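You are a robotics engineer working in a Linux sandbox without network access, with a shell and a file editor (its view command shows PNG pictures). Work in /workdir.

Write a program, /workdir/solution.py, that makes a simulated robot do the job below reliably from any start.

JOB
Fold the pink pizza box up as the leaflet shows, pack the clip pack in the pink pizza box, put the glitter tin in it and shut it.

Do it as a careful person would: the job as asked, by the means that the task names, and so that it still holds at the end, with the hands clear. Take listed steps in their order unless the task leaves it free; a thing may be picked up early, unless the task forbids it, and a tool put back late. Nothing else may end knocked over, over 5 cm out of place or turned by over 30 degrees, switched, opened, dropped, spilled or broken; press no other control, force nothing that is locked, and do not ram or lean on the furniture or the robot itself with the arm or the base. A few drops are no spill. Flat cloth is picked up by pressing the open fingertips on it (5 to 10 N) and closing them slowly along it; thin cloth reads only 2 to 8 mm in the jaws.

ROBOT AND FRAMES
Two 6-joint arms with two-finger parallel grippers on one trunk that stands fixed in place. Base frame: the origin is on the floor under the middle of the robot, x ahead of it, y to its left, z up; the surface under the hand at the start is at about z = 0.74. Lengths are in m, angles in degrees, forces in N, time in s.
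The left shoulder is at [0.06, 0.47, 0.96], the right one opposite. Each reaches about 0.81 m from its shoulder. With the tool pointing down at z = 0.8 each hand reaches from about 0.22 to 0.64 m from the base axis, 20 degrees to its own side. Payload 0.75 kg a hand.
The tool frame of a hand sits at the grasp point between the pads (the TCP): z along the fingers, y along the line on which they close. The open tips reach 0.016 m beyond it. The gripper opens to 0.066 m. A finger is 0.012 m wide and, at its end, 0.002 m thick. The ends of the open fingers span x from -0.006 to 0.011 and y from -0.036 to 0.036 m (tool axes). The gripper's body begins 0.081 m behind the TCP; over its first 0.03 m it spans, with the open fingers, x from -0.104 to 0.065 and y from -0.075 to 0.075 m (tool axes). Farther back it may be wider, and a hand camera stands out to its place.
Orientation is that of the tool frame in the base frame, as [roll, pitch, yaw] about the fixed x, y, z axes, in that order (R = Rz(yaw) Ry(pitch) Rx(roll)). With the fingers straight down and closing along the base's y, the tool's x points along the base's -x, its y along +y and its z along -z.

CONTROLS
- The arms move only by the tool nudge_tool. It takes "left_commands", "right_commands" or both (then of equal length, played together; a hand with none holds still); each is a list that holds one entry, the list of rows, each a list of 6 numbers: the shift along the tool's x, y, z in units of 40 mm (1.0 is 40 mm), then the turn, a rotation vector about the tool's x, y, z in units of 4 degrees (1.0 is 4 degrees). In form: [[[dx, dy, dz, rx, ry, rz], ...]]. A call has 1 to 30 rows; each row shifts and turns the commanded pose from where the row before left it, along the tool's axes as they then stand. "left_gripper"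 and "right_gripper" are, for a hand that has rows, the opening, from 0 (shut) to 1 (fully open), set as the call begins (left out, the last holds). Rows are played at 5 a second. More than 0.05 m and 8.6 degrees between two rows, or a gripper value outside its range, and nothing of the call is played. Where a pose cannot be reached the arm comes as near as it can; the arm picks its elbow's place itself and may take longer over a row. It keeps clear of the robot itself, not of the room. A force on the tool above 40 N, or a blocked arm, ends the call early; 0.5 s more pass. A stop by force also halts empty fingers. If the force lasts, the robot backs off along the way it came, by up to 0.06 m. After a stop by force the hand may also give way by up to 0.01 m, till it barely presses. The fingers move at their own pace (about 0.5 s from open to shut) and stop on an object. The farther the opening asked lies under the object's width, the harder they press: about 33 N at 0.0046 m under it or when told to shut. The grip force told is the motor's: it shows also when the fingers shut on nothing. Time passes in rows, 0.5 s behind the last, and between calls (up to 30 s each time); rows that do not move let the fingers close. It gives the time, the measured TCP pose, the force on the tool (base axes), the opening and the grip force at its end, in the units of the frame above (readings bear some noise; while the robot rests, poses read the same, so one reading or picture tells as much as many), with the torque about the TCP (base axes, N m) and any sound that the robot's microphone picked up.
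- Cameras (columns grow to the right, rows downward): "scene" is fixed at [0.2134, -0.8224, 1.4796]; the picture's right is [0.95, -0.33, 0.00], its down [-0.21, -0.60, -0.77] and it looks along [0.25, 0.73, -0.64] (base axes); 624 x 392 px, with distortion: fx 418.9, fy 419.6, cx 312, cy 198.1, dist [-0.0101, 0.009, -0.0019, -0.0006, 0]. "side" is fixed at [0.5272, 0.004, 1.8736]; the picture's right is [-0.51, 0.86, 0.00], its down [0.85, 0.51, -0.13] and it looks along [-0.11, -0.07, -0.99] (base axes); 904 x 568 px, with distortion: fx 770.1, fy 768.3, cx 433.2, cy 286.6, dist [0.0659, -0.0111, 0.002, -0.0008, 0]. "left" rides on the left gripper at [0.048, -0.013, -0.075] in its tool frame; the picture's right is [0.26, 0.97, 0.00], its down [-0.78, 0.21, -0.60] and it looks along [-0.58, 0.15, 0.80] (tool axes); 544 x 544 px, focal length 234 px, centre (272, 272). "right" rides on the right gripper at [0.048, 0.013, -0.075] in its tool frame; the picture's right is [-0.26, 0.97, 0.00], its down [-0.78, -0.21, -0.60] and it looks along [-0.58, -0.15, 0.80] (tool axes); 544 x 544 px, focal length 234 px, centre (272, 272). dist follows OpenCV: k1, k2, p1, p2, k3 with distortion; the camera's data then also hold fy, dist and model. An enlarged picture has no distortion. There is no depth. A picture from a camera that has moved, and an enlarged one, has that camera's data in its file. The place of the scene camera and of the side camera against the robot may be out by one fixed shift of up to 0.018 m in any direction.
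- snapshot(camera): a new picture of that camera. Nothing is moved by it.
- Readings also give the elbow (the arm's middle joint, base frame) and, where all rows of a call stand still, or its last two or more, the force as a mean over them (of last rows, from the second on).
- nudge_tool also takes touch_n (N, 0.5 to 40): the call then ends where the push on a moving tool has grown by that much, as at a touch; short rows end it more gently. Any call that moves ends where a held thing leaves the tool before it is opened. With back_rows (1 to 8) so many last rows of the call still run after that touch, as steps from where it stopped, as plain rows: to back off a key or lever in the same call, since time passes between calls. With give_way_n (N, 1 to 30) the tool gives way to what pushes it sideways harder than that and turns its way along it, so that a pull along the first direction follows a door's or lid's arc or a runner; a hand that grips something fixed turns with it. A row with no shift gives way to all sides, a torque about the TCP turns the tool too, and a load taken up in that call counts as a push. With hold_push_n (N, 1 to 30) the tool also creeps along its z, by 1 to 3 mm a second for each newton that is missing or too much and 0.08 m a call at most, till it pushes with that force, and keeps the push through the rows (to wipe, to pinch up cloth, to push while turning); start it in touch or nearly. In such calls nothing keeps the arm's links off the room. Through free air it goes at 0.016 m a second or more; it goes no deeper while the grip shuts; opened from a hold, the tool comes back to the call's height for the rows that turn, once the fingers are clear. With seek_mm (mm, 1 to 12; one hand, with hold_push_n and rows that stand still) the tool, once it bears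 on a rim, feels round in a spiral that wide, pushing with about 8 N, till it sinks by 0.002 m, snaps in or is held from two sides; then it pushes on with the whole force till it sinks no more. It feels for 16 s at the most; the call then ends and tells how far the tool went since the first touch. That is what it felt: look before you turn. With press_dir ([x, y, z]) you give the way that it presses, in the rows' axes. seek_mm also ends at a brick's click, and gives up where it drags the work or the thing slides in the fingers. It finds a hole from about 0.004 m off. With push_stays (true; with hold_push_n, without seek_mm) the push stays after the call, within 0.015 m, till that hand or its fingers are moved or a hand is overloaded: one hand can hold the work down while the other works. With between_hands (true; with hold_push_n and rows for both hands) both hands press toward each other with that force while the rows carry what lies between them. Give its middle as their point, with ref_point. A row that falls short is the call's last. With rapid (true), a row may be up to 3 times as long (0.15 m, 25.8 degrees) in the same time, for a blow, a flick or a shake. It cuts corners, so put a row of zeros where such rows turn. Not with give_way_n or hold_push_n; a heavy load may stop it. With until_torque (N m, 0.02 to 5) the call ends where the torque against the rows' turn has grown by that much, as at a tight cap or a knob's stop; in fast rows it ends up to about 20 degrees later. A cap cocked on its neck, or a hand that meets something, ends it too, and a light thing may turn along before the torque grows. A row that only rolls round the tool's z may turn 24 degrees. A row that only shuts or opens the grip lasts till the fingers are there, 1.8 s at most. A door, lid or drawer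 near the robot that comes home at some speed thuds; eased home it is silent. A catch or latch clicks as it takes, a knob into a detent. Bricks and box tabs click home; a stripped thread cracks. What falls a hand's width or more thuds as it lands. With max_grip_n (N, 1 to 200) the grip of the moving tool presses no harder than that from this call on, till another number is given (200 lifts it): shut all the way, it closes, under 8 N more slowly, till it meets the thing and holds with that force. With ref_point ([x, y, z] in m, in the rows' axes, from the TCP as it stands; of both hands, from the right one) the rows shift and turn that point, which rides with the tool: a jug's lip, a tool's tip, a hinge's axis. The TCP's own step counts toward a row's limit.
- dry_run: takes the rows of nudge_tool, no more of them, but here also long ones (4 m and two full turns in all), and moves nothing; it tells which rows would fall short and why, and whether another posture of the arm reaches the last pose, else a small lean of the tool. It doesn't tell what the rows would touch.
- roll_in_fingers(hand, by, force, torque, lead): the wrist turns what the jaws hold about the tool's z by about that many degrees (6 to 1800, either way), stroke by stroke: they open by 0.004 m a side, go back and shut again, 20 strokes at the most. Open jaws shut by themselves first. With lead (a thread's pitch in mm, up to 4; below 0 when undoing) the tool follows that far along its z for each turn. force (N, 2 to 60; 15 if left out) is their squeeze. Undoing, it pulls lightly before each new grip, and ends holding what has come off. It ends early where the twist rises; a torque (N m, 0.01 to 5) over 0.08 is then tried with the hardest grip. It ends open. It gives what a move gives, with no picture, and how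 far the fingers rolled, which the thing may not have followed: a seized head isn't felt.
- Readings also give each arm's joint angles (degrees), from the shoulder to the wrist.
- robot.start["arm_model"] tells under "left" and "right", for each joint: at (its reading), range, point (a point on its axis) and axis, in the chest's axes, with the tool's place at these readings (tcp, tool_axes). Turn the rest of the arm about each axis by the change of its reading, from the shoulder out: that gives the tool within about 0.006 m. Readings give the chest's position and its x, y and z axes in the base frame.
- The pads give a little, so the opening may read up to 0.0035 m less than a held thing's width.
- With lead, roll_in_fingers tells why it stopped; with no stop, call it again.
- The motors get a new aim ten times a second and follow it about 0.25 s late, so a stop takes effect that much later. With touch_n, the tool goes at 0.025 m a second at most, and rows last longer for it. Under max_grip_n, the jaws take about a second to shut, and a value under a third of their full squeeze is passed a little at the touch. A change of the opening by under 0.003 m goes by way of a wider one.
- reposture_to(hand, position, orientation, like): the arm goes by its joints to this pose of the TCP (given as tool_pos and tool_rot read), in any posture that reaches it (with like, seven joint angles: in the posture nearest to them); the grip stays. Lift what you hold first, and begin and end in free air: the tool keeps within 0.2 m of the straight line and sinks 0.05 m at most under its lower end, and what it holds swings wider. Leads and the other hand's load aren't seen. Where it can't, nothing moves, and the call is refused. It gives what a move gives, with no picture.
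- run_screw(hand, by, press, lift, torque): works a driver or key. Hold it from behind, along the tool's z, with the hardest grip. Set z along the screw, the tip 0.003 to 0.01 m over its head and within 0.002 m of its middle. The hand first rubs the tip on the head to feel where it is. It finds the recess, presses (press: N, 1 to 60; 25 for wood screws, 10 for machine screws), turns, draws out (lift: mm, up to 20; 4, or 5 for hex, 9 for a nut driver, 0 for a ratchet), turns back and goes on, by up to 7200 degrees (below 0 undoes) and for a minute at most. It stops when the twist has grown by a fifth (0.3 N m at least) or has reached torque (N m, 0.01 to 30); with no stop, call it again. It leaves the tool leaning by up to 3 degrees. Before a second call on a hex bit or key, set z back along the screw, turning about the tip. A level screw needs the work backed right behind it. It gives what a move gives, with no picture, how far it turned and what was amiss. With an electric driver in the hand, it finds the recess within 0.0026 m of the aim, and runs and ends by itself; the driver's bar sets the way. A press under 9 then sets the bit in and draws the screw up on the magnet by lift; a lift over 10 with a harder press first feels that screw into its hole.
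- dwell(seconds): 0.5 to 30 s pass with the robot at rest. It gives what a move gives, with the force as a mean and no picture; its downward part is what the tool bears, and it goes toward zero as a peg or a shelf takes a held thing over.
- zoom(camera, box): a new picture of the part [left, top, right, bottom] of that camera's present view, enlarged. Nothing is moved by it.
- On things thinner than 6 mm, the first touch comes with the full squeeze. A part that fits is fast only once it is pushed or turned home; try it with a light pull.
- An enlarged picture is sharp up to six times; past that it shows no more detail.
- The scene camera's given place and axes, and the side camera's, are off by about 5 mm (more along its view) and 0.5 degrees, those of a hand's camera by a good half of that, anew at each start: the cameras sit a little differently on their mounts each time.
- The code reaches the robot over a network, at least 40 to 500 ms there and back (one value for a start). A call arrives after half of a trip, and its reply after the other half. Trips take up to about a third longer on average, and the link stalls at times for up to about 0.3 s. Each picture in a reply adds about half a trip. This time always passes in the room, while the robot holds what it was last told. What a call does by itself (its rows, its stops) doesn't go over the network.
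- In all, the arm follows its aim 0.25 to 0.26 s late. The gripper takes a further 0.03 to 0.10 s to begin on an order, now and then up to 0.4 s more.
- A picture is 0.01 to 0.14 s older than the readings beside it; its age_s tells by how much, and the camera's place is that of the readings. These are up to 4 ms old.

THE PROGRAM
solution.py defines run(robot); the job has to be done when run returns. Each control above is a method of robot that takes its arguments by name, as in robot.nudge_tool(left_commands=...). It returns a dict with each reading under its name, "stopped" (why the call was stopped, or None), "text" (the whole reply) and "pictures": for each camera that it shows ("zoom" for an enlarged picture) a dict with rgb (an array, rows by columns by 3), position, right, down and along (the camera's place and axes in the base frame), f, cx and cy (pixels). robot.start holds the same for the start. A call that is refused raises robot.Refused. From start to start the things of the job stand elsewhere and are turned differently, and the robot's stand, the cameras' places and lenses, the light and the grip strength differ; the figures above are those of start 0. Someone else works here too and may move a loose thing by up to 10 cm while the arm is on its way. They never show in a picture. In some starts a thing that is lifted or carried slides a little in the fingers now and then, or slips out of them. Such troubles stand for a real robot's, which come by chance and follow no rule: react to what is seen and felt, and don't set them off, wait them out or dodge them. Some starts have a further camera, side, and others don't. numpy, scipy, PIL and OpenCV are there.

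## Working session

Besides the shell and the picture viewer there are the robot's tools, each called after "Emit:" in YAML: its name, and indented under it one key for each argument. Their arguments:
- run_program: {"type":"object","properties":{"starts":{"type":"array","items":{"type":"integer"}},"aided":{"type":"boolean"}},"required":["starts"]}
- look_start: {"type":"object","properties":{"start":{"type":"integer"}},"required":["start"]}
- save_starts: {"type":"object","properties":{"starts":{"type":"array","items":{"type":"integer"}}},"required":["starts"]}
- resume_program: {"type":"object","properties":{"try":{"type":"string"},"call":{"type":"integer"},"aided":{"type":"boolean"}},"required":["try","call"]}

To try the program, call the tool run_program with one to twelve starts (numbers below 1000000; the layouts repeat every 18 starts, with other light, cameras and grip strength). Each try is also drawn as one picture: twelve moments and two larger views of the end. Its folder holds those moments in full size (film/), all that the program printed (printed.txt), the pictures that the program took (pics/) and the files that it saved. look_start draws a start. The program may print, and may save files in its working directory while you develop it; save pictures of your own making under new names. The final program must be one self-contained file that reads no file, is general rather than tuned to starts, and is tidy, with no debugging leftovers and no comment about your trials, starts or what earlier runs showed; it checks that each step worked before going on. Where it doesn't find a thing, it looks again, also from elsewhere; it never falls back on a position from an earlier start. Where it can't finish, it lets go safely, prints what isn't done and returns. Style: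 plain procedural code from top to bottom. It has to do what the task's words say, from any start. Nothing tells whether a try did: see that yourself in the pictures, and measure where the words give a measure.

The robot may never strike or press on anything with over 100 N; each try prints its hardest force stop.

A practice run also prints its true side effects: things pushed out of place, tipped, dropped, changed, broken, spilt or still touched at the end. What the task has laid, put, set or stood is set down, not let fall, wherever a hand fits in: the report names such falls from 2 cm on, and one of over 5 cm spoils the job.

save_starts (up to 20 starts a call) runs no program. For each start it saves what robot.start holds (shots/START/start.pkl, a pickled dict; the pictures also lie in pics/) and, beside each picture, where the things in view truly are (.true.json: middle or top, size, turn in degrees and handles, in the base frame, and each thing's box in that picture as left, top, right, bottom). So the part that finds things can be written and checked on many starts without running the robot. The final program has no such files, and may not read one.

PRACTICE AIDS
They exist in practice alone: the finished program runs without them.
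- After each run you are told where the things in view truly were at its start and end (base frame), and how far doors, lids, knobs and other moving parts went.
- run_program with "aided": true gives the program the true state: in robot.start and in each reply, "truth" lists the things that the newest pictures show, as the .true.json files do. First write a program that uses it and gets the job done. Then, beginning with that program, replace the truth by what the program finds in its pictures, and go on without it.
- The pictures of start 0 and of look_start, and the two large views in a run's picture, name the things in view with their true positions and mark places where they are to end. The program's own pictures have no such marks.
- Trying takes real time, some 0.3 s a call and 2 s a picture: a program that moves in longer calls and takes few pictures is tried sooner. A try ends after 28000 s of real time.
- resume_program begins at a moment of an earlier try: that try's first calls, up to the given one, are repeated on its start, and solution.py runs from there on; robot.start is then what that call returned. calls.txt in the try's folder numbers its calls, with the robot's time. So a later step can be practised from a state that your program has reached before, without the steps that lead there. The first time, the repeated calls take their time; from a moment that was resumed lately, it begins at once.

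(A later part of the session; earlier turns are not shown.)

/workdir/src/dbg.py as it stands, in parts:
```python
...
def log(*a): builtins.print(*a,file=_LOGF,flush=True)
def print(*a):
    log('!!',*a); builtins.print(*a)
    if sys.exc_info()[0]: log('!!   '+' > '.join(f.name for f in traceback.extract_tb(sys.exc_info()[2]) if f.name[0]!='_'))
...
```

Emit:
run_program:
  starts: [7,1,0,2,5,6,17,8]
  aided: true

```text
start 7: the program ran to its end; ended at 503 s after 347 calls; force stops 4, the hardest at 44 N; side effects: goods tray was pushed out of place; picture: runs/037_start7/film.png
truly, at the start (base frame, m): pink pizza box middle [0.302, -0.176, 0.741], turned -171.0 degrees; clip pack middle [0.33, 0.13, 0.754], turned -154.0 degrees; pink pizza box inside top [0.302, -0.178, 0.743], turned -171.0 degrees; glitter tin middle [0.283, 0.245, 0.754], turned -168.0 degrees; pink pizza box left side middle [0.426, -0.157, 0.741], turned to 0.0 degrees (shut 90.0, open 0.0); pink pizza box left back ear middle [0.446, -0.286, 0.741], turned to 0.0 degrees (shut 90.0, open 0.0); pink pizza box left front ear middle [0.406, -0.026, 0.741], turned to -0.0 degrees (shut 90.0, open 0.0); pink pizza box front wall middle [0.282, -0.046, 0.741], turned to -0.0 degrees (shut 90.0, open 0.0); pink pizza box back wall middle [0.322, -0.306, 0.741], turned to -0.0 degrees (shut 90.0, open 0.0); pink pizza box wall top middle [0.277, -0.019, 0.741], turned to -0.0 degrees (shut 90.0, open 0.0); pink pizza box inner wall middle [0.273, 0.008, 0.741], turned to 0.0 degrees (shut 90.0, open 0.0); pink pizza box right side middle [0.177, -0.195, 0.741], turned to 0.0 degrees (shut 90.0, open 0.0); goods tray middle [0.309, 0.181, 0.745], turned -158.0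 degrees; pink pizza box right back ear middle [0.197, -0.325, 0.741], turned to 0.0 degrees (shut 90.0, open 0.0); pink pizza box left lid wing middle [0.456, -0.416, 0.741], turned to 0.0 degrees (shut 90.0, open 0.0); pink pizza box lid middle [0.341, -0.431, 0.741], turned to 0.0 degrees (shut 90.0, open 0.0)
truly, at the end (base frame, m): pink pizza box middle [0.352, -0.1, 0.742], turned 171.0 degrees; clip pack middle [0.369, 0.205, 0.754], turned -138.0 degrees; pink pizza box inside top [0.352, -0.102, 0.743], turned 171.0 degrees; glitter tin middle [0.292, 0.304, 0.754], turned -152.0 degrees; goods tray middle [0.336, 0.25, 0.745], turned -141.0 degrees; pink pizza box lid middle [0.313, -0.354, 0.741], turned to 0.0 degrees (shut 90.0, open 0.0); pink pizza box lid flap middle [0.294, -0.475, 0.742], turned to 0.6 degrees (shut 90.0, open 0.0); pink pizza box left lid wing middle [0.425, -0.375, 0.75], turned to 26.5 degrees (shut 90.0, open 0.0); pink pizza box inner wall middle [0.381, 0.084, 0.742], turned to 0.0 degrees (shut 90.0, open 0.0); pink pizza box right lid wing middle [0.199, -0.34, 0.749], turned to 23.1 degrees (shut 90.0, open 0.0); pink pizza box wall top middle [0.377, 0.057, 0.742], turned to -0.0 degrees (shut 90.0, open 0.0); pink pizza box right front ear middle [0.248, 0.05, 0.742], turned to 0.1 degrees (shut 90.0, open 0.0); pink pizza box back wall middle [0.332, -0.23, 0.742], turned to -0.0 degrees (shut 90.0, open 0.0); pink pizza box front wall middle [0.372, 0.029, 0.742], turned to 0.0 degrees (shut 90.0, open 0.0); pink pizza box left back ear middle [0.441, -0.246, 0.764], turned to -0.4 degrees (shut 90.0, open 0.0); pink pizza box right back ear middle [0.208, -0.21, 0.742], turned to 0.2 degrees (shut 90.0, open 0.0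)
truly, parts that move: pink pizza box left side turns from 90 (shut) to 0 (open) degrees: 0 at the start, 0 to 134.2 on the way, 69.4 at the end; pink pizza box left back ear turns from 90 (shut) to 0 (open) degrees: 0 at the start, -0.5 to 0.2 on the way, -0.4 at the end; pink pizza box left front ear turns from 90 (shut) to 0 (open) degrees: -0 at the start, -0.4 to -0 on the way, -0.3 at the end; pink pizza box front wall turns from 90 (shut) to 0 (open) degrees: -0 at the start, -0.1 to 0.2 on the way, 0 at the end; pink pizza box back wall turns from 90 (shut) to 0 (open) degrees: -0 at the start, -0.3 to 0.2 on the way, -0 at the end; pink pizza box wall top turns from 90 (shut) to 0 (open) degrees: -0 at the start, -0.3 to -0 on the way, -0 at the end; pink pizza box inner wall turns from 90 (shut) to 0 (open) degrees: 0 at the start, 0 to 0.3 on the way, 0 at the end; pink pizza box right side turns from 90 (shut) to 0 (open) degrees: 0 at the start, 0 to 0.1 on the way, 0.1 at the end
The box is folded, packed and shut.

start 1: the program ran to its end; ended at 540 s after 357 calls; force stops 5, the hardest at 49 N; side effects: none; picture: runs/037_start1/film.png
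truly, at the start (base frame, m): pink pizza box middle [0.286, -0.103, 0.741], turned 168.0 degrees; clip pack middle [0.365, 0.237, 0.754], turned 136.0 degrees; pink pizza box inside top [0.286, -0.105, 0.743], turned 168.0 degrees; glitter tin middle [0.459, 0.32, 0.754], turned 122.0 degrees; pink pizza box left side middle [0.41, -0.129, 0.741], turned to 0.0 degrees (shut 90.0, open 0.0); pink pizza box front wall middle [0.313, 0.025, 0.741], turned to -0.0 degrees (shut 90.0, open 0.0); pink pizza box left front ear middle [0.437, 0.001, 0.741], turned to -0.0 degrees (shut 90.0, open 0.0); goods tray middle [0.406, 0.273, 0.745], turned 132.0 degrees; pink pizza box back wall middle [0.259, -0.232, 0.741], turned to -0.0 degrees (shut 90.0, open 0.0); pink pizza box wall top middle [0.319, 0.053, 0.741], turned to -0.0 degrees (shut 90.0, open 0.0); pink pizza box left back ear middle [0.383, -0.257, 0.741], turned to 0.0 degrees (shut 90.0, open 0.0); pink pizza box right side middle [0.163, -0.077, 0.741], turned to 0.0 degrees (shut 90.0, open 0.0); pink pizza box inner wall middle [0.325, 0.079, 0.741], turned to 0.0 degrees (shut 90.0, open 0.0); pink pizza box right front ear middle [0.19, 0.052, 0.741], turned to -0.0 degrees (shut 90.0, open 0.0); pink pizza box lid middle [0.234, -0.355, 0.741], turned to 0.0 degrees (shut 90.0, open 0.0); box leaflet middle [0.676, -0.104, 0.873], turned -100.0 degrees
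truly, at the end (base frame, m): pink pizza box middle [0.363, -0.099, 0.742], turned 176.0 degrees; clip pack middle [0.365, 0.237, 0.754], turned 136.0 degrees; pink pizza box inside top [0.363, -0.1, 0.743], turned 176.0 degrees; glitter tin middle [0.459, 0.32, 0.754], turned 122.0 degrees; pink pizza box lid middle [0.344, -0.355, 0.741], turned to 0.0 degrees (shut 90.0, open 0.0); pink pizza box lid flap middle [0.335, -0.476, 0.742], turned to 0.7 degrees (shut 90.0, open 0.0); pink pizza box right lid wing middle [0.229, -0.35, 0.75], turned to 24.6 degrees (shut 90.0, open 0.0); goods tray middle [0.406, 0.273, 0.745], turned 132.0 degrees; pink pizza box inner wall middle [0.377, 0.087, 0.742], turned to 0.1 degrees (shut 90.0, open 0.0); pink pizza box left lid wing middle [0.458, -0.367, 0.749], turned to 22.3 degrees (shut 90.0, open 0.0); pink pizza box wall top middle [0.375, 0.06, 0.742], turned to -0.1 degrees (shut 90.0, open 0.0); pink pizza box front wall middle [0.373, 0.032, 0.742], turned to 0.1 degrees (shut 90.0, open 0.0); pink pizza box right front ear middle [0.247, 0.043, 0.742], turned to 0.1 degrees (shut 90.0, open 0.0); pink pizza box back wall middle [0.353, -0.23, 0.742], turned to -0.0 degrees (shut 90.0, open 0.0); pink pizza box left back ear middle [0.463, -0.237, 0.764], turned to -0.7 degrees (shut 90.0, open 0.0); pink pizza box right back ear middle [0.228, -0.22, 0.742], turned to 0.2 degrees (shut 90.0, open 0.0)
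truly, parts that move: pink pizza box left side turns from 90 (shut) to 0 (open) degrees: 0 at the start, 0 to 135.3 on the way, 70.2 at the end; pink pizza box front wall turns from 90 (shut) to 0 (open) degrees: -0 at the start, -0.1 to 0.2 on the way, 0.1 at the end; pink pizza box left front ear turns from 90 (shut) to 0 (open) degrees: -0 at the start, -1 to -0 on the way, -0.7 at the end; pink pizza box back wall turns from 90 (shut) to 0 (open) degrees: -0 at the start, -0.2 to 0.2 on the way, -0 at the end; pink pizza box wall top turns from 90 (shut) to 0 (open) degrees: -0 at the start, -0.4 to -0 on the way, -0.1 at the end; pink pizza box left back ear turns from 90 (shut) to 0 (open) degrees: 0 at the start, -1.1 to 0.2 on the way, -0.7 at the end; pink pizza box right side turns from 90 (shut) to 0 (open) degrees: 0 at the start, 0 to 0.3 on the way, 0.2 at the end; pink pizza box inner wall turns from 90 (shut) to 0 (open) degrees: 0 at the start, 0 to 0.5 on the way, 0.1 at the end
The box is folded, packed and shut.

start 0: the program ran to its end; ended at 651 s after 347 calls; force stops 4, the hardest at 44 N; side effects: none; picture: runs/037_start0/film.png
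truly, at the start (base frame, m): pink pizza box middle [0.438, -0.091, 0.741], turned -156.0 degrees; clip pack middle [0.485, 0.324, 0.754], turned -71.0 degrees; pink pizza box inside top [0.439, -0.092, 0.743], turned -156.0 degrees; glitter tin middle [0.364, 0.292, 0.754], turned -85.0 degrees; pink pizza box right side middle [0.323, -0.142, 0.741], turned to 0.0 degrees (shut 90.0, open 0.0); goods tray middle [0.431, 0.31, 0.745], turned -75.0 degrees; pink pizza box right front ear middle [0.269, -0.021, 0.741], turned to -0.0 degrees (shut 90.0, open 0.0); pink pizza box inner wall middle [0.362, 0.079, 0.741], turned to 0.0 degrees (shut 90.0, open 0.0); pink pizza box front wall middle [0.384, 0.029, 0.741], turned to -0.0 degrees (shut 90.0, open 0.0); pink pizza box wall top middle [0.373, 0.054, 0.741], turned to -0.0 degrees (shut 90.0, open 0.0); pink pizza box right back ear middle [0.376, -0.262, 0.741], turned to 0.0 degrees (shut 90.0, open 0.0); pink pizza box back wall middle [0.492, -0.211, 0.741], turned to -0.0 degrees (shut 90.0, open 0.0); pink pizza box left front ear middle [0.499, 0.082, 0.741], turned to -0.0 degrees (shut 90.0, open 0.0); pink pizza box left side middle [0.553, -0.039, 0.741], turned to 0.0 degrees (shut 90.0, open 0.0); pink pizza box left back ear middle [0.606, -0.159, 0.741], turned to 0.0 degrees (shut 90.0, open 0.0); pink pizza box right lid wing middle [0.438, -0.376, 0.741], turned to 0.0 degrees (shut 90.0, open 0.0)
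truly, at the end (base frame, m): pink pizza box middle [0.344, -0.102, 0.741], turned 174.0 degrees; clip pack middle [0.485, 0.324, 0.754], turned -71.0 degrees; pink pizza box inside top [0.344, -0.104, 0.743], turned 174.0 degrees; glitter tin middle [0.364, 0.292, 0.754], turned -85.0 degrees; pink pizza box lid middle [0.318, -0.358, 0.741], turned to 0.0 degrees (shut 90.0, open 0.0); pink pizza box lid flap middle [0.305, -0.479, 0.742], turned to 0.7 degrees (shut 90.0, open 0.0); pink pizza box left lid wing middle [0.431, -0.373, 0.75], turned to 26.4 degrees (shut 90.0, open 0.0); pink pizza box right lid wing middle [0.203, -0.349, 0.75], turned to 26.1 degrees (shut 90.0, open 0.0); pink pizza box inner wall middle [0.364, 0.083, 0.742], turned to 0.0 degrees (shut 90.0, open 0.0); pink pizza box wall top middle [0.361, 0.056, 0.742], turned to -0.1 degrees (shut 90.0, open 0.0); pink pizza box right front ear middle [0.25, 0.041, 0.765], turned to -0.1 degrees (shut 90.0, open 0.0); goods tray middle [0.431, 0.31, 0.745], turned -75.0 degrees; pink pizza box back wall middle [0.331, -0.233, 0.741], turned to -0.0 degrees (shut 90.0, open 0.0); pink pizza box front wall middle [0.358, 0.029, 0.742], turned to 0.0 degrees (shut 90.0, open 0.0); pink pizza box right back ear middle [0.222, -0.221, 0.765], turned to -0.2 degrees (shut 90.0, open 0.0); pink pizza box left back ear middle [0.456, -0.245, 0.742], turned to 0.2 degrees (shut 90.0, open 0.0)
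truly, parts that move: pink pizza box right side turns from 90 (shut) to 0 (open) degrees: 0 at the start, 0 to 134 on the way, 72.2 at the end; pink pizza box right front ear turns from 90 (shut) to 0 (open) degrees: -0 at the start, -0.1 to -0 on the way, -0.1 at the end; pink pizza box inner wall turns from 90 (shut) to 0 (open) degrees: 0 at the start, 0 to 0.5 on the way, 0 at the end; pink pizza box front wall turns from 90 (shut) to 0 (open) degrees: -0 at the start, -0 to 0.2 on the way, 0 at the end; pink pizza box wall top turns from 90 (shut) to 0 (open) degrees: -0 at the start, -0.4 to -0 on the way, -0.1 at the end; pink pizza box right back ear turns from 90 (shut) to 0 (open) degrees: 0 at the start, -0.2 to 0.1 on the way, -0.2 at the end; pink pizza box back wall turns from 90 (shut) to 0 (open) degrees: -0 at the start, -0.4 to 0.2 on the way, -0 at the end; pink pizza box left front ear turns from 90 (shut) to 0 (open) degrees: -0 at the start, -0 to 0.1 on the way, 0.1 at the end
The box is folded, packed and shut.

start 2: the program ran to its end; ended at 553 s after 356 calls; force stops 3, the hardest at 43 N; side effects: none; picture: runs/037_start2/film.png
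truly, at the start (base frame, m): pink pizza box middle [0.368, -0.097, 0.741], turned 177.0 degrees; clip pack middle [0.38, 0.23, 0.754], turned -146.0 degrees; pink pizza box inside top [0.368, -0.099, 0.743], turned 177.0 degrees; glitter tin middle [0.318, 0.338, 0.754], turned -160.0 degrees; pink pizza box right side middle [0.242, -0.091, 0.741], turned to 0.0 degrees (shut 90.0, open 0.0); pink pizza box back wall middle [0.362, -0.228, 0.741], turned to -0.0 degrees (shut 90.0, open 0.0); goods tray middle [0.353, 0.278, 0.745], turned -150.0 degrees; pink pizza box right back ear middle [0.236, -0.222, 0.741], turned to 0.0 degrees (shut 90.0, open 0.0); pink pizza box front wall middle [0.374, 0.034, 0.741], turned to -0.0 degrees (shut 90.0, open 0.0); pink pizza box left side middle [0.494, -0.103, 0.741], turned to 0.0 degrees (shut 90.0, open 0.0); pink pizza box inner wall middle [0.377, 0.089, 0.741], turned to 0.0 degrees (shut 90.0, open 0.0); pink pizza box right front ear middle [0.248, 0.041, 0.741], turned to -0.0 degrees (shut 90.0, open 0.0); pink pizza box wall top middle [0.375, 0.062, 0.741], turned to -0.0 degrees (shut 90.0, open 0.0); pink pizza box left back ear middle [0.488, -0.234, 0.741], turned to 0.0 degrees (shut 90.0, open 0.0); pink pizza box left front ear middle [0.5, 0.029, 0.741], turned to -0.0 degrees (shut 90.0, open 0.0); pink pizza box lid middle [0.356, -0.354, 0.741], turned to 0.0 degrees (shut 90.0, open 0.0)
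truly, at the end (base frame, m): pink pizza box middle [0.349, -0.101, 0.742], turned 171.0 degrees; clip pack middle [0.38, 0.23, 0.754], turned -146.0 degrees; pink pizza box inside top [0.349, -0.103, 0.743], turned 171.0 degrees; glitter tin middle [0.318, 0.338, 0.754], turned -160.0 degrees; pink pizza box lid middle [0.311, -0.355, 0.741], turned to 0.0 degrees (shut 90.0, open 0.0); goods tray middle [0.353, 0.278, 0.745], turned -150.0 degrees; pink pizza box left lid wing middle [0.423, -0.376, 0.751], turned to 29.6 degrees (shut 90.0, open 0.0); pink pizza box lid flap middle [0.292, -0.476, 0.742], turned to 0.7 degrees (shut 90.0, open 0.0); pink pizza box inner wall middle [0.377, 0.083, 0.742], turned to 0.1 degrees (shut 90.0, open 0.0); pink pizza box right lid wing middle [0.197, -0.342, 0.749], turned to 24.0 degrees (shut 90.0, open 0.0); pink pizza box wall top middle [0.373, 0.056, 0.742], turned to -0.0 degrees (shut 90.0, open 0.0); pink pizza box left back ear middle [0.437, -0.246, 0.765], turned to -0.7 degrees (shut 90.0, open 0.0); pink pizza box back wall middle [0.329, -0.231, 0.742], turned to -0.0 degrees (shut 90.0, open 0.0); pink pizza box right front ear middle [0.244, 0.049, 0.742], turned to 0.2 degrees (shut 90.0, open 0.0); pink pizza box front wall middle [0.369, 0.029, 0.742], turned to 0.0 degrees (shut 90.0, open 0.0); pink pizza box left front ear middle [0.476, 0.014, 0.765], turned to -0.7 degrees (shut 90.0, open 0.0)
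truly, parts that move: pink pizza box right side turns from 90 (shut) to 0 (open) degrees: 0 at the start, 0 to 0.2 on the way, 0.1 at the end; pink pizza box back wall turns from 90 (shut) to 0 (open) degrees: -0 at the start, -0.3 to 0.4 on the way, -0 at the end; pink pizza box right back ear turns from 90 (shut) to 0 (open) degrees: 0 at the start, 0 to 0.2 on the way, 0.2 at the end; pink pizza box front wall turns from 90 (shut) to 0 (open) degrees: -0 at the start, -0.1 to 0.3 on the way, 0 at the end; pink pizza box left side turns from 90 (shut) to 0 (open) degrees: 0 at the start, 0 to 137.1 on the way, 74.7 at the end; pink pizza box inner wall turns from 90 (shut) to 0 (open) degrees: 0 at the start, 0 to 0.4 on the way, 0.1 at the end; pink pizza box right front ear turns from 90 (shut) to 0 (open) degrees: -0 at the start, -0 to 0.2 on the way, 0.2 at the end; pink pizza box wall top turns from 90 (shut) to 0 (open) degrees: -0 at the start, -0.4 to -0 on the way, -0 at the end
The box is folded, packed and shut.

start 5: the program ran to its end; ended at 565 s after 342 calls; force stops 1, the hardest at 45 N; side effects: none; picture: runs/037_start5/film.png
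truly, at the start (base frame, m): pink pizza box middle [0.357, -0.105, 0.741], turned -175.0 degrees; clip pack middle [0.447, 0.214, 0.754], turned 115.0 degrees; pink pizza box inside top [0.357, -0.106, 0.743], turned -175.0 degrees; glitter tin middle [0.564, 0.258, 0.754], turned 101.0 degrees; pink pizza box right side middle [0.231, -0.116, 0.741], turned to 0.0 degrees (shut 90.0, open 0.0); pink pizza box inner wall middle [0.339, 0.081, 0.741], turned to 0.0 degrees (shut 90.0, open 0.0); pink pizza box right front ear middle [0.219, 0.016, 0.741], turned to -0.0 degrees (shut 90.0, open 0.0); pink pizza box wall top middle [0.342, 0.054, 0.741], turned to -0.0 degrees (shut 90.0, open 0.0); pink pizza box front wall middle [0.345, 0.026, 0.741], turned to -0.0 degrees (shut 90.0, open 0.0); pink pizza box right back ear middle [0.244, -0.246, 0.741], turned to 0.0 degrees (shut 90.0, open 0.0); pink pizza box back wall middle [0.369, -0.235, 0.741], turned to -0.0 degrees (shut 90.0, open 0.0); pink pizza box left front ear middle [0.47, 0.039, 0.741], turned to -0.0 degrees (shut 90.0, open 0.0); pink pizza box left side middle [0.482, -0.093, 0.741], turned to 0.0 degrees (shut 90.0, open 0.0); goods tray middle [0.499, 0.234, 0.745], turned 111.0 degrees; pink pizza box left back ear middle [0.494, -0.223, 0.741], turned to 0.0 degrees (shut 90.0, open 0.0); pink pizza box right lid wing middle [0.265, -0.375, 0.741], turned to 0.0 degrees (shut 90.0, open 0.0)
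truly, at the end (base frame, m): pink pizza box middle [0.35, -0.102, 0.742], turned 173.0 degrees; clip pack middle [0.447, 0.214, 0.754], turned 115.0 degrees; pink pizza box inside top [0.35, -0.104, 0.743], turned 173.0 degrees; glitter tin middle [0.564, 0.258, 0.754], turned 101.0 degrees; pink pizza box lid middle [0.317, -0.358, 0.741], turned to 0.0 degrees (shut 90.0, open 0.0); pink pizza box lid flap middle [0.302, -0.478, 0.742], turned to 0.7 degrees (shut 90.0, open 0.0); pink pizza box left lid wing middle [0.431, -0.376, 0.75], turned to 26.0 degrees (shut 90.0, open 0.0); pink pizza box right lid wing middle [0.203, -0.346, 0.75], turned to 25.2 degrees (shut 90.0, open 0.0); pink pizza box inner wall middle [0.374, 0.083, 0.742], turned to 0.1 degrees (shut 90.0, open 0.0); pink pizza box wall top middle [0.371, 0.055, 0.742], turned to -0.0 degrees (shut 90.0, open 0.0); pink pizza box back wall middle [0.334, -0.233, 0.742], turned to -0.0 degrees (shut 90.0, open 0.0); pink pizza box right front ear middle [0.242, 0.045, 0.742], turned to 0.1 degrees (shut 90.0, open 0.0); pink pizza box left back ear middle [0.443, -0.246, 0.764], turned to -0.8 degrees (shut 90.0, open 0.0); pink pizza box front wall middle [0.367, 0.028, 0.742], turned to 0.0 degrees (shut 90.0, open 0.0); goods tray middle [0.499, 0.234, 0.745], turned 111.0 degrees; pink pizza box right back ear middle [0.209, -0.216, 0.742], turned to 0.3 degrees (shut 90.0, open 0.0)
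truly, parts that move: pink pizza box right side turns from 90 (shut) to 0 (open) degrees: 0 at the start, 0 to 0.1 on the way, 0.1 at the end; pink pizza box inner wall turns from 90 (shut) to 0 (open) degrees: 0 at the start, 0 to 0.4 on the way, 0.1 at the end; pink pizza box right front ear turns from 90 (shut) to 0 (open) degrees: -0 at the start, -0 to 0.1 on the way, 0.1 at the end; pink pizza box wall top turns from 90 (shut) to 0 (open) degrees: -0 at the start, -0.4 to -0 on the way, -0 at the end; pink pizza box front wall turns from 90 (shut) to 0 (open) degrees: -0 at the start, -0.1 to 0.1 on the way, 0 at the end; pink pizza box right back ear turns from 90 (shut) to 0 (open) degrees: 0 at the start, 0 to 0.3 on the way, 0.3 at the end; pink pizza box back wall turns from 90 (shut) to 0 (open) degrees: -0 at the start, -0.1 to 0.4 on the way, -0 at the end; pink pizza box left front ear turns from 90 (shut) to 0 (open) degrees: -0 at the start, -1.3 to -0 on the way, -0.8 at the end
The box is folded, packed and shut.

start 6: the program ran to its end; ended at 546 s after 351 calls; force stops 7, the hardest at 47 N; side effects: none; picture: runs/037_start6/film.png
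truly, at the start (base frame, m): pink pizza box middle [0.311, -0.076, 0.741], turned -157.0 degrees; clip pack middle [0.344, 0.34, 0.754], turned 58.0 degrees; pink pizza box inside top [0.311, -0.077, 0.743], turned -157.0 degrees; glitter tin middle [0.445, 0.266, 0.754], turned 44.0 degrees; goods tray middle [0.388, 0.308, 0.745], turned 54.0 degrees; pink pizza box front wall middle [0.259, 0.045, 0.741], turned to -0.0 degrees (shut 90.0, open 0.0); pink pizza box wall top middle [0.248, 0.071, 0.741], turned to -0.0 degrees (shut 90.0, open 0.0); pink pizza box inner wall middle [0.237, 0.096, 0.741], turned to 0.0 degrees (shut 90.0, open 0.0); pink pizza box left front ear middle [0.374, 0.096, 0.741], turned to -0.0 degrees (shut 90.0, open 0.0); pink pizza box left side middle [0.427, -0.026, 0.741], turned to 0.0 degrees (shut 90.0, open 0.0); pink pizza box right side middle [0.195, -0.125, 0.741], turned to 0.0 degrees (shut 90.0, open 0.0); pink pizza box back wall middle [0.363, -0.196, 0.741], turned to -0.0 degrees (shut 90.0, open 0.0); pink pizza box left back ear middle [0.478, -0.146, 0.741], turned to 0.0 degrees (shut 90.0, open 0.0); pink pizza box right back ear middle [0.247, -0.245, 0.741], turned to 0.0 degrees (shut 90.0, open 0.0)
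truly, at the end (base frame, m): pink pizza box middle [0.362, -0.105, 0.742], turned 173.0 degrees; clip pack middle [0.344, 0.34, 0.754], turned 58.0 degrees; pink pizza box inside top [0.362, -0.106, 0.743], turned 173.0 degrees; glitter tin middle [0.445, 0.266, 0.754], turned 44.0 degrees; pink pizza box lid middle [0.329, -0.36, 0.741], turned to 0.0 degrees (shut 90.0, open 0.0); pink pizza box lid flap middle [0.314, -0.48, 0.742], turned to 0.7 degrees (shut 90.0, open 0.0); pink pizza box right lid wing middle [0.215, -0.349, 0.75], turned to 26.0 degrees (shut 90.0, open 0.0); goods tray middle [0.388, 0.308, 0.745], turned 54.0 degrees; pink pizza box left lid wing middle [0.444, -0.378, 0.746], turned to 12.8 degrees (shut 90.0, open 0.0); pink pizza box inner wall middle [0.386, 0.08, 0.742], turned to 0.1 degrees (shut 90.0, open 0.0); pink pizza box wall top middle [0.382, 0.053, 0.742], turned to -0.1 degrees (shut 90.0, open 0.0); pink pizza box back wall middle [0.345, -0.235, 0.742], turned to -0.0 degrees (shut 90.0, open 0.0); pink pizza box front wall middle [0.379, 0.026, 0.742], turned to 0.0 degrees (shut 90.0, open 0.0); pink pizza box left back ear middle [0.455, -0.248, 0.764], turned to 0.0 degrees (shut 90.0, open 0.0); pink pizza box right back ear middle [0.22, -0.218, 0.742], turned to 0.2 degrees (shut 90.0, open 0.0); pink pizza box left front ear middle [0.489, 0.013, 0.764], turned to -0.0 degrees (shut 90.0, open 0.0)
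truly, parts that move: pink pizza box front wall turns from 90 (shut) to 0 (open) degrees: -0 at the start, -0.1 to 0.3 on the way, 0 at the end; pink pizza box wall top turns from 90 (shut) to 0 (open) degrees: -0 at the start, -0.4 to -0 on the way, -0.1 at the end; pink pizza box inner wall turns from 90 (shut) to 0 (open) degrees: 0 at the start, 0 to 0.4 on the way, 0.1 at the end; pink pizza box left front ear turns from 90 (shut) to 0 (open) degrees: -0 at the start, -0 to -0 on the way, -0 at the end; pink pizza box left side turns from 90 (shut) to 0 (open) degrees: 0 at the start, 0 to 128.7 on the way, 67.9 at the end; pink pizza box right side turns from 90 (shut) to 0 (open) degrees: 0 at the start, 0 to 0.1 on the way, 0.1 at the end; pink pizza box back wall turns from 90 (shut) to 0 (open) degrees: -0 at the start, -0.5 to 0.2 on the way, -0 at the end; pink pizza box left back ear turns from 90 (shut) to 0 (open) degrees: 0 at the start, 0 to 0.1 on the way, 0 at the end
The box is folded, packed and shut.

start 17: the program ran to its end; ended at 498 s after 345 calls; force stops 4, the hardest at 45 N; side effects: none; picture: runs/037_start17/film.png
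truly, at the start (base frame, m): pink pizza box middle [0.391, -0.077, 0.741], turned 179.0 degrees; clip pack middle [0.44, 0.299, 0.754], turned -63.0 degrees; pink pizza box inside top [0.391, -0.079, 0.743], turned 179.0 degrees; glitter tin middle [0.325, 0.251, 0.754], turned -77.0 degrees; pink pizza box right side middle [0.265, -0.076, 0.741], turned to 0.0 degrees (shut 90.0, open 0.0); pink pizza box front wall middle [0.392, 0.054, 0.741], turned to -0.0 degrees (shut 90.0, open 0.0); pink pizza box right front ear middle [0.266, 0.056, 0.741], turned to -0.0 degrees (shut 90.0, open 0.0); pink pizza box back wall middle [0.39, -0.208, 0.741], turned to -0.0 degrees (shut 90.0, open 0.0); pink pizza box wall top middle [0.392, 0.082, 0.741], turned to -0.0 degrees (shut 90.0, open 0.0); pink pizza box right back ear middle [0.264, -0.207, 0.741], turned to 0.0 degrees (shut 90.0, open 0.0); pink pizza box left side middle [0.517, -0.078, 0.741], turned to 0.0 degrees (shut 90.0, open 0.0); pink pizza box inner wall middle [0.392, 0.109, 0.741], turned to 0.0 degrees (shut 90.0, open 0.0); goods tray middle [0.39, 0.278, 0.745], turned -67.0 degrees; pink pizza box left front ear middle [0.518, 0.054, 0.741], turned to -0.0 degrees (shut 90.0, open 0.0); pink pizza box left back ear middle [0.516, -0.209, 0.741], turned to 0.0 degrees (shut 90.0, open 0.0); pink pizza box lid middle [0.389, -0.334, 0.741], turned to 0.0 degrees (shut 90.0, open 0.0)
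truly, at the end (base frame, m): pink pizza box middle [0.355, -0.104, 0.742], turned 170.0 degrees; clip pack middle [0.44, 0.299, 0.754], turned -63.0 degrees; pink pizza box inside top [0.354, -0.106, 0.743], turned 170.0 degrees; glitter tin middle [0.325, 0.251, 0.754], turned -77.0 degrees; pink pizza box lid middle [0.312, -0.358, 0.741], turned to 0.0 degrees (shut 90.0, open 0.0); pink pizza box lid flap middle [0.292, -0.478, 0.742], turned to 0.7 degrees (shut 90.0, open 0.0); goods tray middle [0.39, 0.278, 0.745], turned -67.0 degrees; pink pizza box left lid wing middle [0.425, -0.38, 0.749], turned to 23.1 degrees (shut 90.0, open 0.0); pink pizza box inner wall middle [0.385, 0.08, 0.742], turned to 0.2 degrees (shut 90.0, open 0.0); pink pizza box right lid wing middle [0.198, -0.342, 0.749], turned to 22.5 degrees (shut 90.0, open 0.0); pink pizza box wall top middle [0.381, 0.053, 0.742], turned to -0.2 degrees (shut 90.0, open 0.0); pink pizza box right front ear middle [0.252, 0.047, 0.742], turned to 0.2 degrees (shut 90.0, open 0.0); pink pizza box left back ear middle [0.441, -0.251, 0.765], turned to -0.2 degrees (shut 90.0, open 0.0); pink pizza box back wall middle [0.333, -0.234, 0.742], turned to -0.0 degrees (shut 90.0, open 0.0); pink pizza box front wall middle [0.376, 0.025, 0.742], turned to 0.0 degrees (shut 90.0, open 0.0); pink pizza box right back ear middle [0.209, -0.212, 0.742], turned to 0.2 degrees (shut 90.0, open 0.0)
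truly, parts that move: pink pizza box right side turns from 90 (shut) to 0 (open) degrees: 0 at the start, 0 to 0.2 on the way, 0.1 at the end; pink pizza box front wall turns from 90 (shut) to 0 (open) degrees: -0 at the start, -0 to 0.3 on the way, 0 at the end; pink pizza box right front ear turns from 90 (shut) to 0 (open) degrees: -0 at the start, -0 to 0.2 on the way, 0.2 at the end; pink pizza box back wall turns from 90 (shut) to 0 (open) degrees: -0 at the start, -0.4 to 0.6 on the way, -0 at the end; pink pizza box wall top turns from 90 (shut) to 0 (open) degrees: -0 at the start, -0.5 to -0 on the way, -0.2 at the end; pink pizza box right back ear turns from 90 (shut) to 0 (open) degrees: 0 at the start, 0 to 0.2 on the way, 0.2 at the end; pink pizza box left side turns from 90 (shut) to 0 (open) degrees: 0 at the start, 0 to 133.1 on the way, 70.9 at the end; pink pizza box inner wall turns from 90 (shut) to 0 (open) degrees: 0 at the start, 0 to 0.5 on the way, 0.2 at the end
The box is folded, packed and shut.

start 8: the program ran to its end; ended at 647 s after 369 calls; force stops 4, the hardest at 49 N; side effects: none; picture: runs/037_start8/film.png
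truly, at the start (base frame, m): pink pizza box middle [0.28, -0.071, 0.741], turned -169.0 degrees; clip pack middle [0.404, 0.322, 0.754], turned -70.0 degrees; pink pizza box inside top [0.281, -0.073, 0.743], turned -169.0 degrees; glitter tin middle [0.284, 0.287, 0.754], turned -84.0 degrees; pink pizza box front wall middle [0.255, 0.058, 0.741], turned to -0.0 degrees (shut 90.0, open 0.0); pink pizza box left side middle [0.404, -0.047, 0.741], turned to 0.0 degrees (shut 90.0, open 0.0); pink pizza box wall top middle [0.25, 0.085, 0.741], turned to -0.0 degrees (shut 90.0, open 0.0); pink pizza box right side middle [0.156, -0.095, 0.741], turned to 0.0 degrees (shut 90.0, open 0.0); pink pizza box left front ear middle [0.379, 0.083, 0.741], turned to -0.0 degrees (shut 90.0, open 0.0); pink pizza box back wall middle [0.305, -0.2, 0.741], turned to -0.0 degrees (shut 90.0, open 0.0); pink pizza box inner wall middle [0.245, 0.112, 0.741], turned to 0.0 degrees (shut 90.0, open 0.0); pink pizza box left back ear middle [0.429, -0.175, 0.741], turned to 0.0 degrees (shut 90.0, open 0.0); pink pizza box right back ear middle [0.182, -0.223, 0.741], turned to 0.0 degrees (shut 90.0, open 0.0); goods tray middle [0.351, 0.306, 0.745], turned -74.0 degrees; pink pizza box lid middle [0.329, -0.323, 0.741], turned to 0.0 degrees (shut 90.0, open 0.0); box leaflet middle [0.638, -0.065, 0.873], turned -80.0 degrees
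truly, at the end (base frame, m): pink pizza box middle [0.365, -0.098, 0.742], turned 175.0 degrees; clip pack middle [0.404, 0.322, 0.754], turned -70.0 degrees; pink pizza box inside top [0.365, -0.1, 0.743], turned 175.0 degrees; glitter tin middle [0.284, 0.287, 0.754], turned -84.0 degrees; pink pizza box lid middle [0.342, -0.354, 0.741], turned to 0.0 degrees (shut 90.0, open 0.0); pink pizza box lid flap middle [0.331, -0.475, 0.742], turned to 0.7 degrees (shut 90.0, open 0.0); goods tray middle [0.351, 0.306, 0.745], turned -74.0 degrees; pink pizza box right lid wing middle [0.227, -0.347, 0.75], turned to 25.2 degrees (shut 90.0, open 0.0); pink pizza box left lid wing middle [0.456, -0.368, 0.749], turned to 21.8 degrees (shut 90.0, open 0.0); pink pizza box inner wall middle [0.382, 0.088, 0.742], turned to 0.2 degrees (shut 90.0, open 0.0); pink pizza box wall top middle [0.379, 0.06, 0.742], turned to -0.2 degrees (shut 90.0, open 0.0); pink pizza box back wall middle [0.353, -0.229, 0.742], turned to -0.0 degrees (shut 90.0, open 0.0); pink pizza box right front ear middle [0.251, 0.045, 0.742], turned to 0.2 degrees (shut 90.0, open 0.0); pink pizza box front wall middle [0.377, 0.033, 0.742], turned to 0.1 degrees (shut 90.0, open 0.0); pink pizza box left back ear middle [0.467, -0.239, 0.762], turned to 0.1 degrees (shut 90.0, open 0.0); pink pizza box right back ear middle [0.228, -0.217, 0.742], turned to 0.2 degrees (shut 90.0, open 0.0)
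truly, parts that move: pink pizza box front wall turns from 90 (shut) to 0 (open) degrees: -0 at the start, -0.1 to 0.3 on the way, 0.1 at the end; pink pizza box left side turns from 90 (shut) to 0 (open) degrees: 0 at the start, 0 to 103.4 on the way, 56.9 at the end; pink pizza box wall top turns from 90 (shut) to 0 (open) degrees: -0 at the start, -0.4 to -0 on the way, -0.2 at the end; pink pizza box right side turns from 90 (shut) to 0 (open) degrees: 0 at the start, 0 to 0.1 on the way, 0.1 at the end; pink pizza box left front ear turns from 90 (shut) to 0 (open) degrees: -0 at the start, -0 to 5 on the way, 1 at the end; pink pizza box back wall turns from 90 (shut) to 0 (open) degrees: -0 at the start, -0.2 to 0.2 on the way, -0 at the end; pink pizza box inner wall turns from 90 (shut) to 0 (open) degrees: 0 at the start, 0 to 0.5 on the way, 0.2 at the end; pink pizza box left back ear turns from 90 (shut) to 0 (open) degrees: 0 at the start, 0 to 0.1 on the way, 0.1 at the end
The box is folded, packed and shut.
```

```bash
cd /workdir; python3 - <<'E'
import re,glob
for d in sorted(glob.glob('runs/037*')):
    L=[l.split() for l in open(d+'/log.txt') if l.startswith('TRIAL')]
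    for w in ('near','far'):
        T=[l for l in L if l[1]==w]
        print(d[-2:],w.ljust(4),' '.join('%s/%s:%s%s(%s)'%(l[3],l[4][0],l[10],'c' if 'cut' in l else '',l[8][1:].split('>')[0][:2]) for l in T), 'F',[int(l[7][1:]) for l in T][:4],T[0][5],T[0][6])
E
```

```text
t0 near 0/0:18(50) 1/0:19(48) 2/0:20(52) 1z/0:22(46) 0/1:23(50) 1/1:25(51) 2/1:27(53) 1z/1:28(51) 0/-:26(50) 1/-:25(50) 2/-:26(48) 1z/-:19(59) 1z/0:56(48) F [28, 27, 15, 22] slid0.9 ez0.0
t0 far  0/0:18(51) 1/0:21(49) 2/0:22(54) 1z/0:24(48) 0/1:23(56) 1/1:26(53) 2/1:27(52) 1z/1:13c(53) 0/-:22(51) 1/-:25(47) 2/-:21(51) 1z/-:23(50) 2z/0:56(53) F [23, 25, 32, 29] slid-0.3 ez0.4
t1 near 0/0:0(49) 1/0:17(48) 2/0:17(51) 1z/0:18(46) 0/1:20(50) 1/1:23(51) 2/1:23(52) 1z/1:25(51) 0/-:20(53) 1/-:23(53) 2/-:25(50) 1z/-:15(60) 1z/0:54(48) F [17, 20, 19, 25] slid2.9 ez-2.4
t1 far  0/0:1c(53) 1/0:0(49) 2/0:16(53) 1z/0:2(49) 0/1:20(53) 1/1:23(52) 2/1:24(53) 1z/1:26(52) 0/-:23(51) 1/-:20(54) 2/-:24(54) 1z/-:21(50) 2z/0:22c(53) F [26, 25, 30, 28] slid-2.6 ez-3.5
17 near 0/0:0(49) 1/0:17(47) 2/0:17(49) 1z/0:19(47) 0/1:21(49) 1/1:22(50) 2/1:23(52) 1z/1:24(51) 0/-:24(52) 1/-:24(45) 2/-:24(49) 1z/-:24(47) 1z/0:51(47) F [24, 22, 18, 22] slid2.6 ez-1.3
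17 far  0/0:1c(56) 1/0:19(55) 2/0:21(56) 1z/0:23(52) 0/1:26(54) 1/1:27(55) 2/1:28(54) 1z/1:30(54) 0/-:27(52) 1/-:23(53) 2/-:24(56) 1z/-:23(53) 2z/0:23c(55) F [1, 28, 26, 28] slid-1.5 ez-1.8
t2 near 0/0:18(50) 1/0:18(47) 2/0:20(50) 1z/0:20(45) 0/1:22(50) 1/1:23(49) 2/1:25(52) 1z/1:28(51) 0/-:17(56) 1/-:27(46) 2/-:27(47) 1z/-:24(55) 1z/0:53(47) F [22, 19, 22, 23] slid1.9 ez-1.1
t2 far  0/0:18(50) 1/0:21(50) 2/0:23(54) 1z/0:24(51) 0/1:28(55) 1/1:28(53) 2/1:30(56) 1z/1:32(54) 0/-:28(52) 1/-:28(54) 2/-:27(56) 1z/-:27(53) 2z/0:62(54) F [23, 28, 26, 29] slid-2.1 ez-1.7
t5 near 0/0:1(49) 1/0:18(48) 2/0:18(48) 1z/0:20(46) 0/1:21(48) 1/1:24(49) 2/1:24(50) 1z/1:25(50) 0/-:24(49) 1/-:25(43) 2/-:24(49) 1z/-:11(62) 1z/0:54(48) F [16, 25, 17, 23] slid4.0 ez-3.2
t5 far  0/0:0(51) 1/0:0(50) 2/0:1(55) 1z/0:0(50) 0/1:19(53) 1/1:22(54) 2/1:24(54) 1z/1:27(52) 0/-:23(51) 1/-:22(54) 2/-:22(53) 1z/-:22(51) 2z/0:56(54) F [26, 29, 28, 28] slid-3.1 ez-4.2
t6 near 0/0:17(50) 1/0:19(47) 2/0:20(50) 1z/0:21(47) 0/1:24(50) 1/1:25(51) 2/1:25(51) 1z/1:28(51) 0/-:25(54) 1/-:25(57) 2/-:22(60) 1z/-:18(58) 1z/0:56(47) F [15, 21, 24, 25] slid1.1 ez0.0
t6 far  0/0:1(56) 1/0:0(50) 2/0:0(56) 1z/0:1(52) 0/1:20(54) 1/1:22(53) 2/1:24(55) 1z/1:26(53) 0/-:22(52) 1/-:22(50) 2/-:24(47) 1z/-:22(52) 2z/0:13c(57) F [0, 24, 28, 19] slid-1.3 ez0.1
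t7 near 0/0:0(49) 1/0:16(46) 2/0:16(50) 1z/0:17(46) 0/1:19(49) 1/1:21(50) 2/1:20(50) 1z/1:22(51) 0/-:22(51) 1/-:22(47) 2/-:23(48) 1z/-:25(61) 1z/0:51(46) F [16, 15, 18, 22] slid3.3 ez-2.9
t7 far  0/0:1c(58) 1/0:17(49) 2/0:2c(58) 1z/0:20(49) 0/1:22(57) 1/1:24(55) 2/1:26(56) 1z/1:27(55) 0/-:24(52) 1/-:22(52) 2/-:27(54) 1z/-:24(54) 2z/0:57(56) F [1, 31, 32, 17] slid-2.7 ez-4.0
t8 near 0/0:17(50) 1/0:18(46) 2/0:19(51) 1z/0:21(46) 0/1:23(50) 1/1:24(49) 2/1:24(50) 1z/1:27(51) 0/-:21(52) 1/-:25(44) 2/-:25(48) 1z/-:17(52) 1z/0:54(46) F [18, 24, 20, 27] slid1.3 ez0.2
t8 far  0/0:17(56) 1/0:20(51) 2/0:22(55) 1z/0:24(51) 0/1:27(52) 1/1:28(53) 2/1:28(53) 1z/1:30(53) 0/-:22(52) 1/-:29(49) 2/-:27(51) 1z/-:27(48) 2z/0:22c(55) F [1, 27, 28, 16] slid-0.7 ez-0.4
```

```bash
cd /workdir && for s in 5 6; do grep -E '^(trial|bear|TRIAL|CUT)' runs/037_start$s/log.txt | awk '/TRIAL near wing 1z 0/{c++} c>=2' | head -32 | grep -v 'bear.*,1[456] e' | cut -c1-100; done
```

```text
TRIAL near wing 1z 0 slid2.5 ez-3.2 F28 w48.9>44.8 ang 54 
bear n218 t365 r 115,-230,13 e-1,0,-2 F1,1,1 w62.8  B367,-99,0
bear n219 t367 r 113,-232,-1 e-3,-2,-4 F-0,-0,18 w62.8  B367,-99,0
trial n220 t369 r 113,-231,-1 e0,-1,-4 F16,2,26 w51.0  B367,-99,0
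trial n221 t371 r 105,-231,3 e-6,-1,-6 F7,-2,35 w36.4  B367,-99,0
TRIAL far wing 0 0 slid-3.1 ez-4.2 F26 w51.0>36.4 ang 0 
bear n228 t381 r 113,-232,-1 e-3,-2,-4 F-3,-0,16 w62.9  B366,-99,0
trial n229 t383 r 113,-232,-1 e1,-2,-4 F14,1,29 w50.0  B367,-99,0
trial n230 t385 r 107,-232,4 e-4,-2,-5 F13,1,32 w40.9  B366,-99,-1
TRIAL far wing 1 0 slid-2.9 ez-4.2 F29 w50.0>40.9 ang 0 
bear n237 t396 r 113,-231,-1 e-3,-1,-4 F-3,-0,18 w63.0  B366,-99,0
trial n238 t398 r 110,-231,-1 e-3,-1,-5 F10,1,28 w55.5  B366,-99,0
trial n239 t400 r 103,-231,3 e-9,-1,-6 F3,-1,38 w38.5  B366,-99,0
TRIAL far wing 2 0 slid-3.0 ez-4.3 F28 w55.5>38.5 ang 1 
bear n246 t411 r 112,-230,-1 e-4,-0,-4 F-2,-1,16 w62.4  B366,-99,-1
trial n247 t412 r 112,-230,-1 e-4,-0,-0 F-7,-2,22 w61.8  B366,-99,-1
trial n248 t414 r 113,-230,-1 e1,-0,-0 F11,1,28 w50.9  B366,-99,0
trial n249 t416 r 108,-230,4 e-4,0,-1 F10,1,30 w40.6  B366,-99,0
TRIAL far wing 1z 0 slid-4.0 ez-4.3 F28 w50.9>40.6 ang 0 
bear n256 t426 r 114,-231,-0 e-2,-1,-4 F2,-0,17 w62.7  B366,-99,0
trial n257 t428 r 111,-231,-1 e-2,-1,-4 F14,2,29 w53.4  B366,-99,0
trial n258 t430 r 110,-231,6 e-1,-1,-3 F14,2,31 w52.7 fw=19 B366,-99,0
TRIAL far wing 0 1.3 slid-2.4 ez-3.6 F29 w53.4>52.7 ang 19 
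bear n265 t441 r 112,-231,-0 e-4,-1,-4 F0,-1,18 w63.0  B366,-99,-1
trial n266 t443 r 110,-231,-1 e-3,-1,-4 F14,2,28 w54.1  B366,-99,-1
trial n267 t445 r 109,-231,6 e-3,-1,-3 F13,2,30 w52.7 fw=22 B366,-99,-1
TRIAL far wing 1 1.3 slid-4.4 ez-3.6 F28 w54.1>52.7 ang 22 
TRIAL near wing 1z 0 slid0.4 ez0.2 F27 w47.1>43.2 ang 56 
bear n224 t361 r 115,-232,3 e-1,-2,0 F-3,-2,24 w62.6  B376,-104,-1
CUT n225 row 1 (right hand): the force on the tool passed its limit at 40 N (the re
trial n226 t363 l -10,90,6 e-1,-1,-0 F3,-3,14 w65.9  B376,-104,-1
trial n226 t363 r 115,-232,4 e-0,0,0 F-0,0,0 w56.5  B376,-104,-1
trial n227 t364 r 107,-232,8 e-4,-2,-1 F4,-2,39 w40.4  B376,-104,-1
TRIAL far wing 0 0 slid-1.3 ez0.1 F0 w56.5>40.4 ang 1 
bear n234 t374 r 115,-230,4 e-1,-0,0 F-4,-1,26 w63.1  B376,-104,-1
trial n235 t376 r 114,-230,4 e1,-0,0 F14,2,24 w50.2 fw=1 B376,-104,-1
trial n236 t378 r 108,-230,8 e-3,0,-1 F7,0,29 w40.2  B375,-104,-1
TRIAL far wing 1 0 slid-1.5 ez0.2 F24 w50.2>40.2 ang 0 
bear n242 t386 r 113,-232,13 e-3,-2,-2 F1,-0,1 w62.7  B375,-104,-1
bear n243 t388 r 113,-232,4 e-3,-2,0 F-6,-1,24 w62.3  B375,-104,-1
trial n244 t390 r 111,-232,4 e-2,-2,0 F10,-3,28 w56.9  B375,-104,-1
trial n245 t391 r 107,-232,8 e-4,-2,-1 F7,-0,33 w41.8  B375,-104,-2
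TRIAL far wing 2 0 slid-3.5 ez0.2 F28 w56.9>41.8 ang 0 
bear n251 t400 r 112,-231,13 e-4,-1,-2 F0,0,2 w63.1  B375,-104,-2
bear n252 t401 r 112,-231,4 e-5,-1,0 F-11,-4,27 w62.4  B375,-104,-2
trial n253 t402 r 112,-231,4 e-5,-1,-0 F-11,-3,28 w62.4  B375,-104,-2
trial n254 t404 r 113,-231,4 e1,-1,-0 F14,1,19 w52.3  B375,-104,-1
trial n255 t406 r 106,-231,8 e-5,-1,-1 F6,-1,25 w40.9  B375,-104,-2
TRIAL far wing 1z 0 slid-4.7 ez0.3 F19 w52.3>40.9 ang 1 
bear n262 t416 r 115,-231,4 e-1,-1,1 F-1,0,26 w63.4  B374,-104,-2
trial n263 t418 r 111,-231,4 e-1,-1,0 F13,0,24 w54.1  B374,-104,-2
trial n264 t420 r 110,-231,10 e-1,-1,1 F11,-1,29 w53.2 fw=20 B374,-104,-2
TRIAL far wing 0 1.3 slid-1.5 ez0.9 F24 w54.1>53.2 ang 20 
bear n271 t430 r 113,-230,4 e-3,-0,1 F-2,1,27 w63.2  B374,-104,-2
trial n272 t432 r 111,-230,4 e-1,-0,0 F10,1,24 w53.5  B374,-104,-2
```

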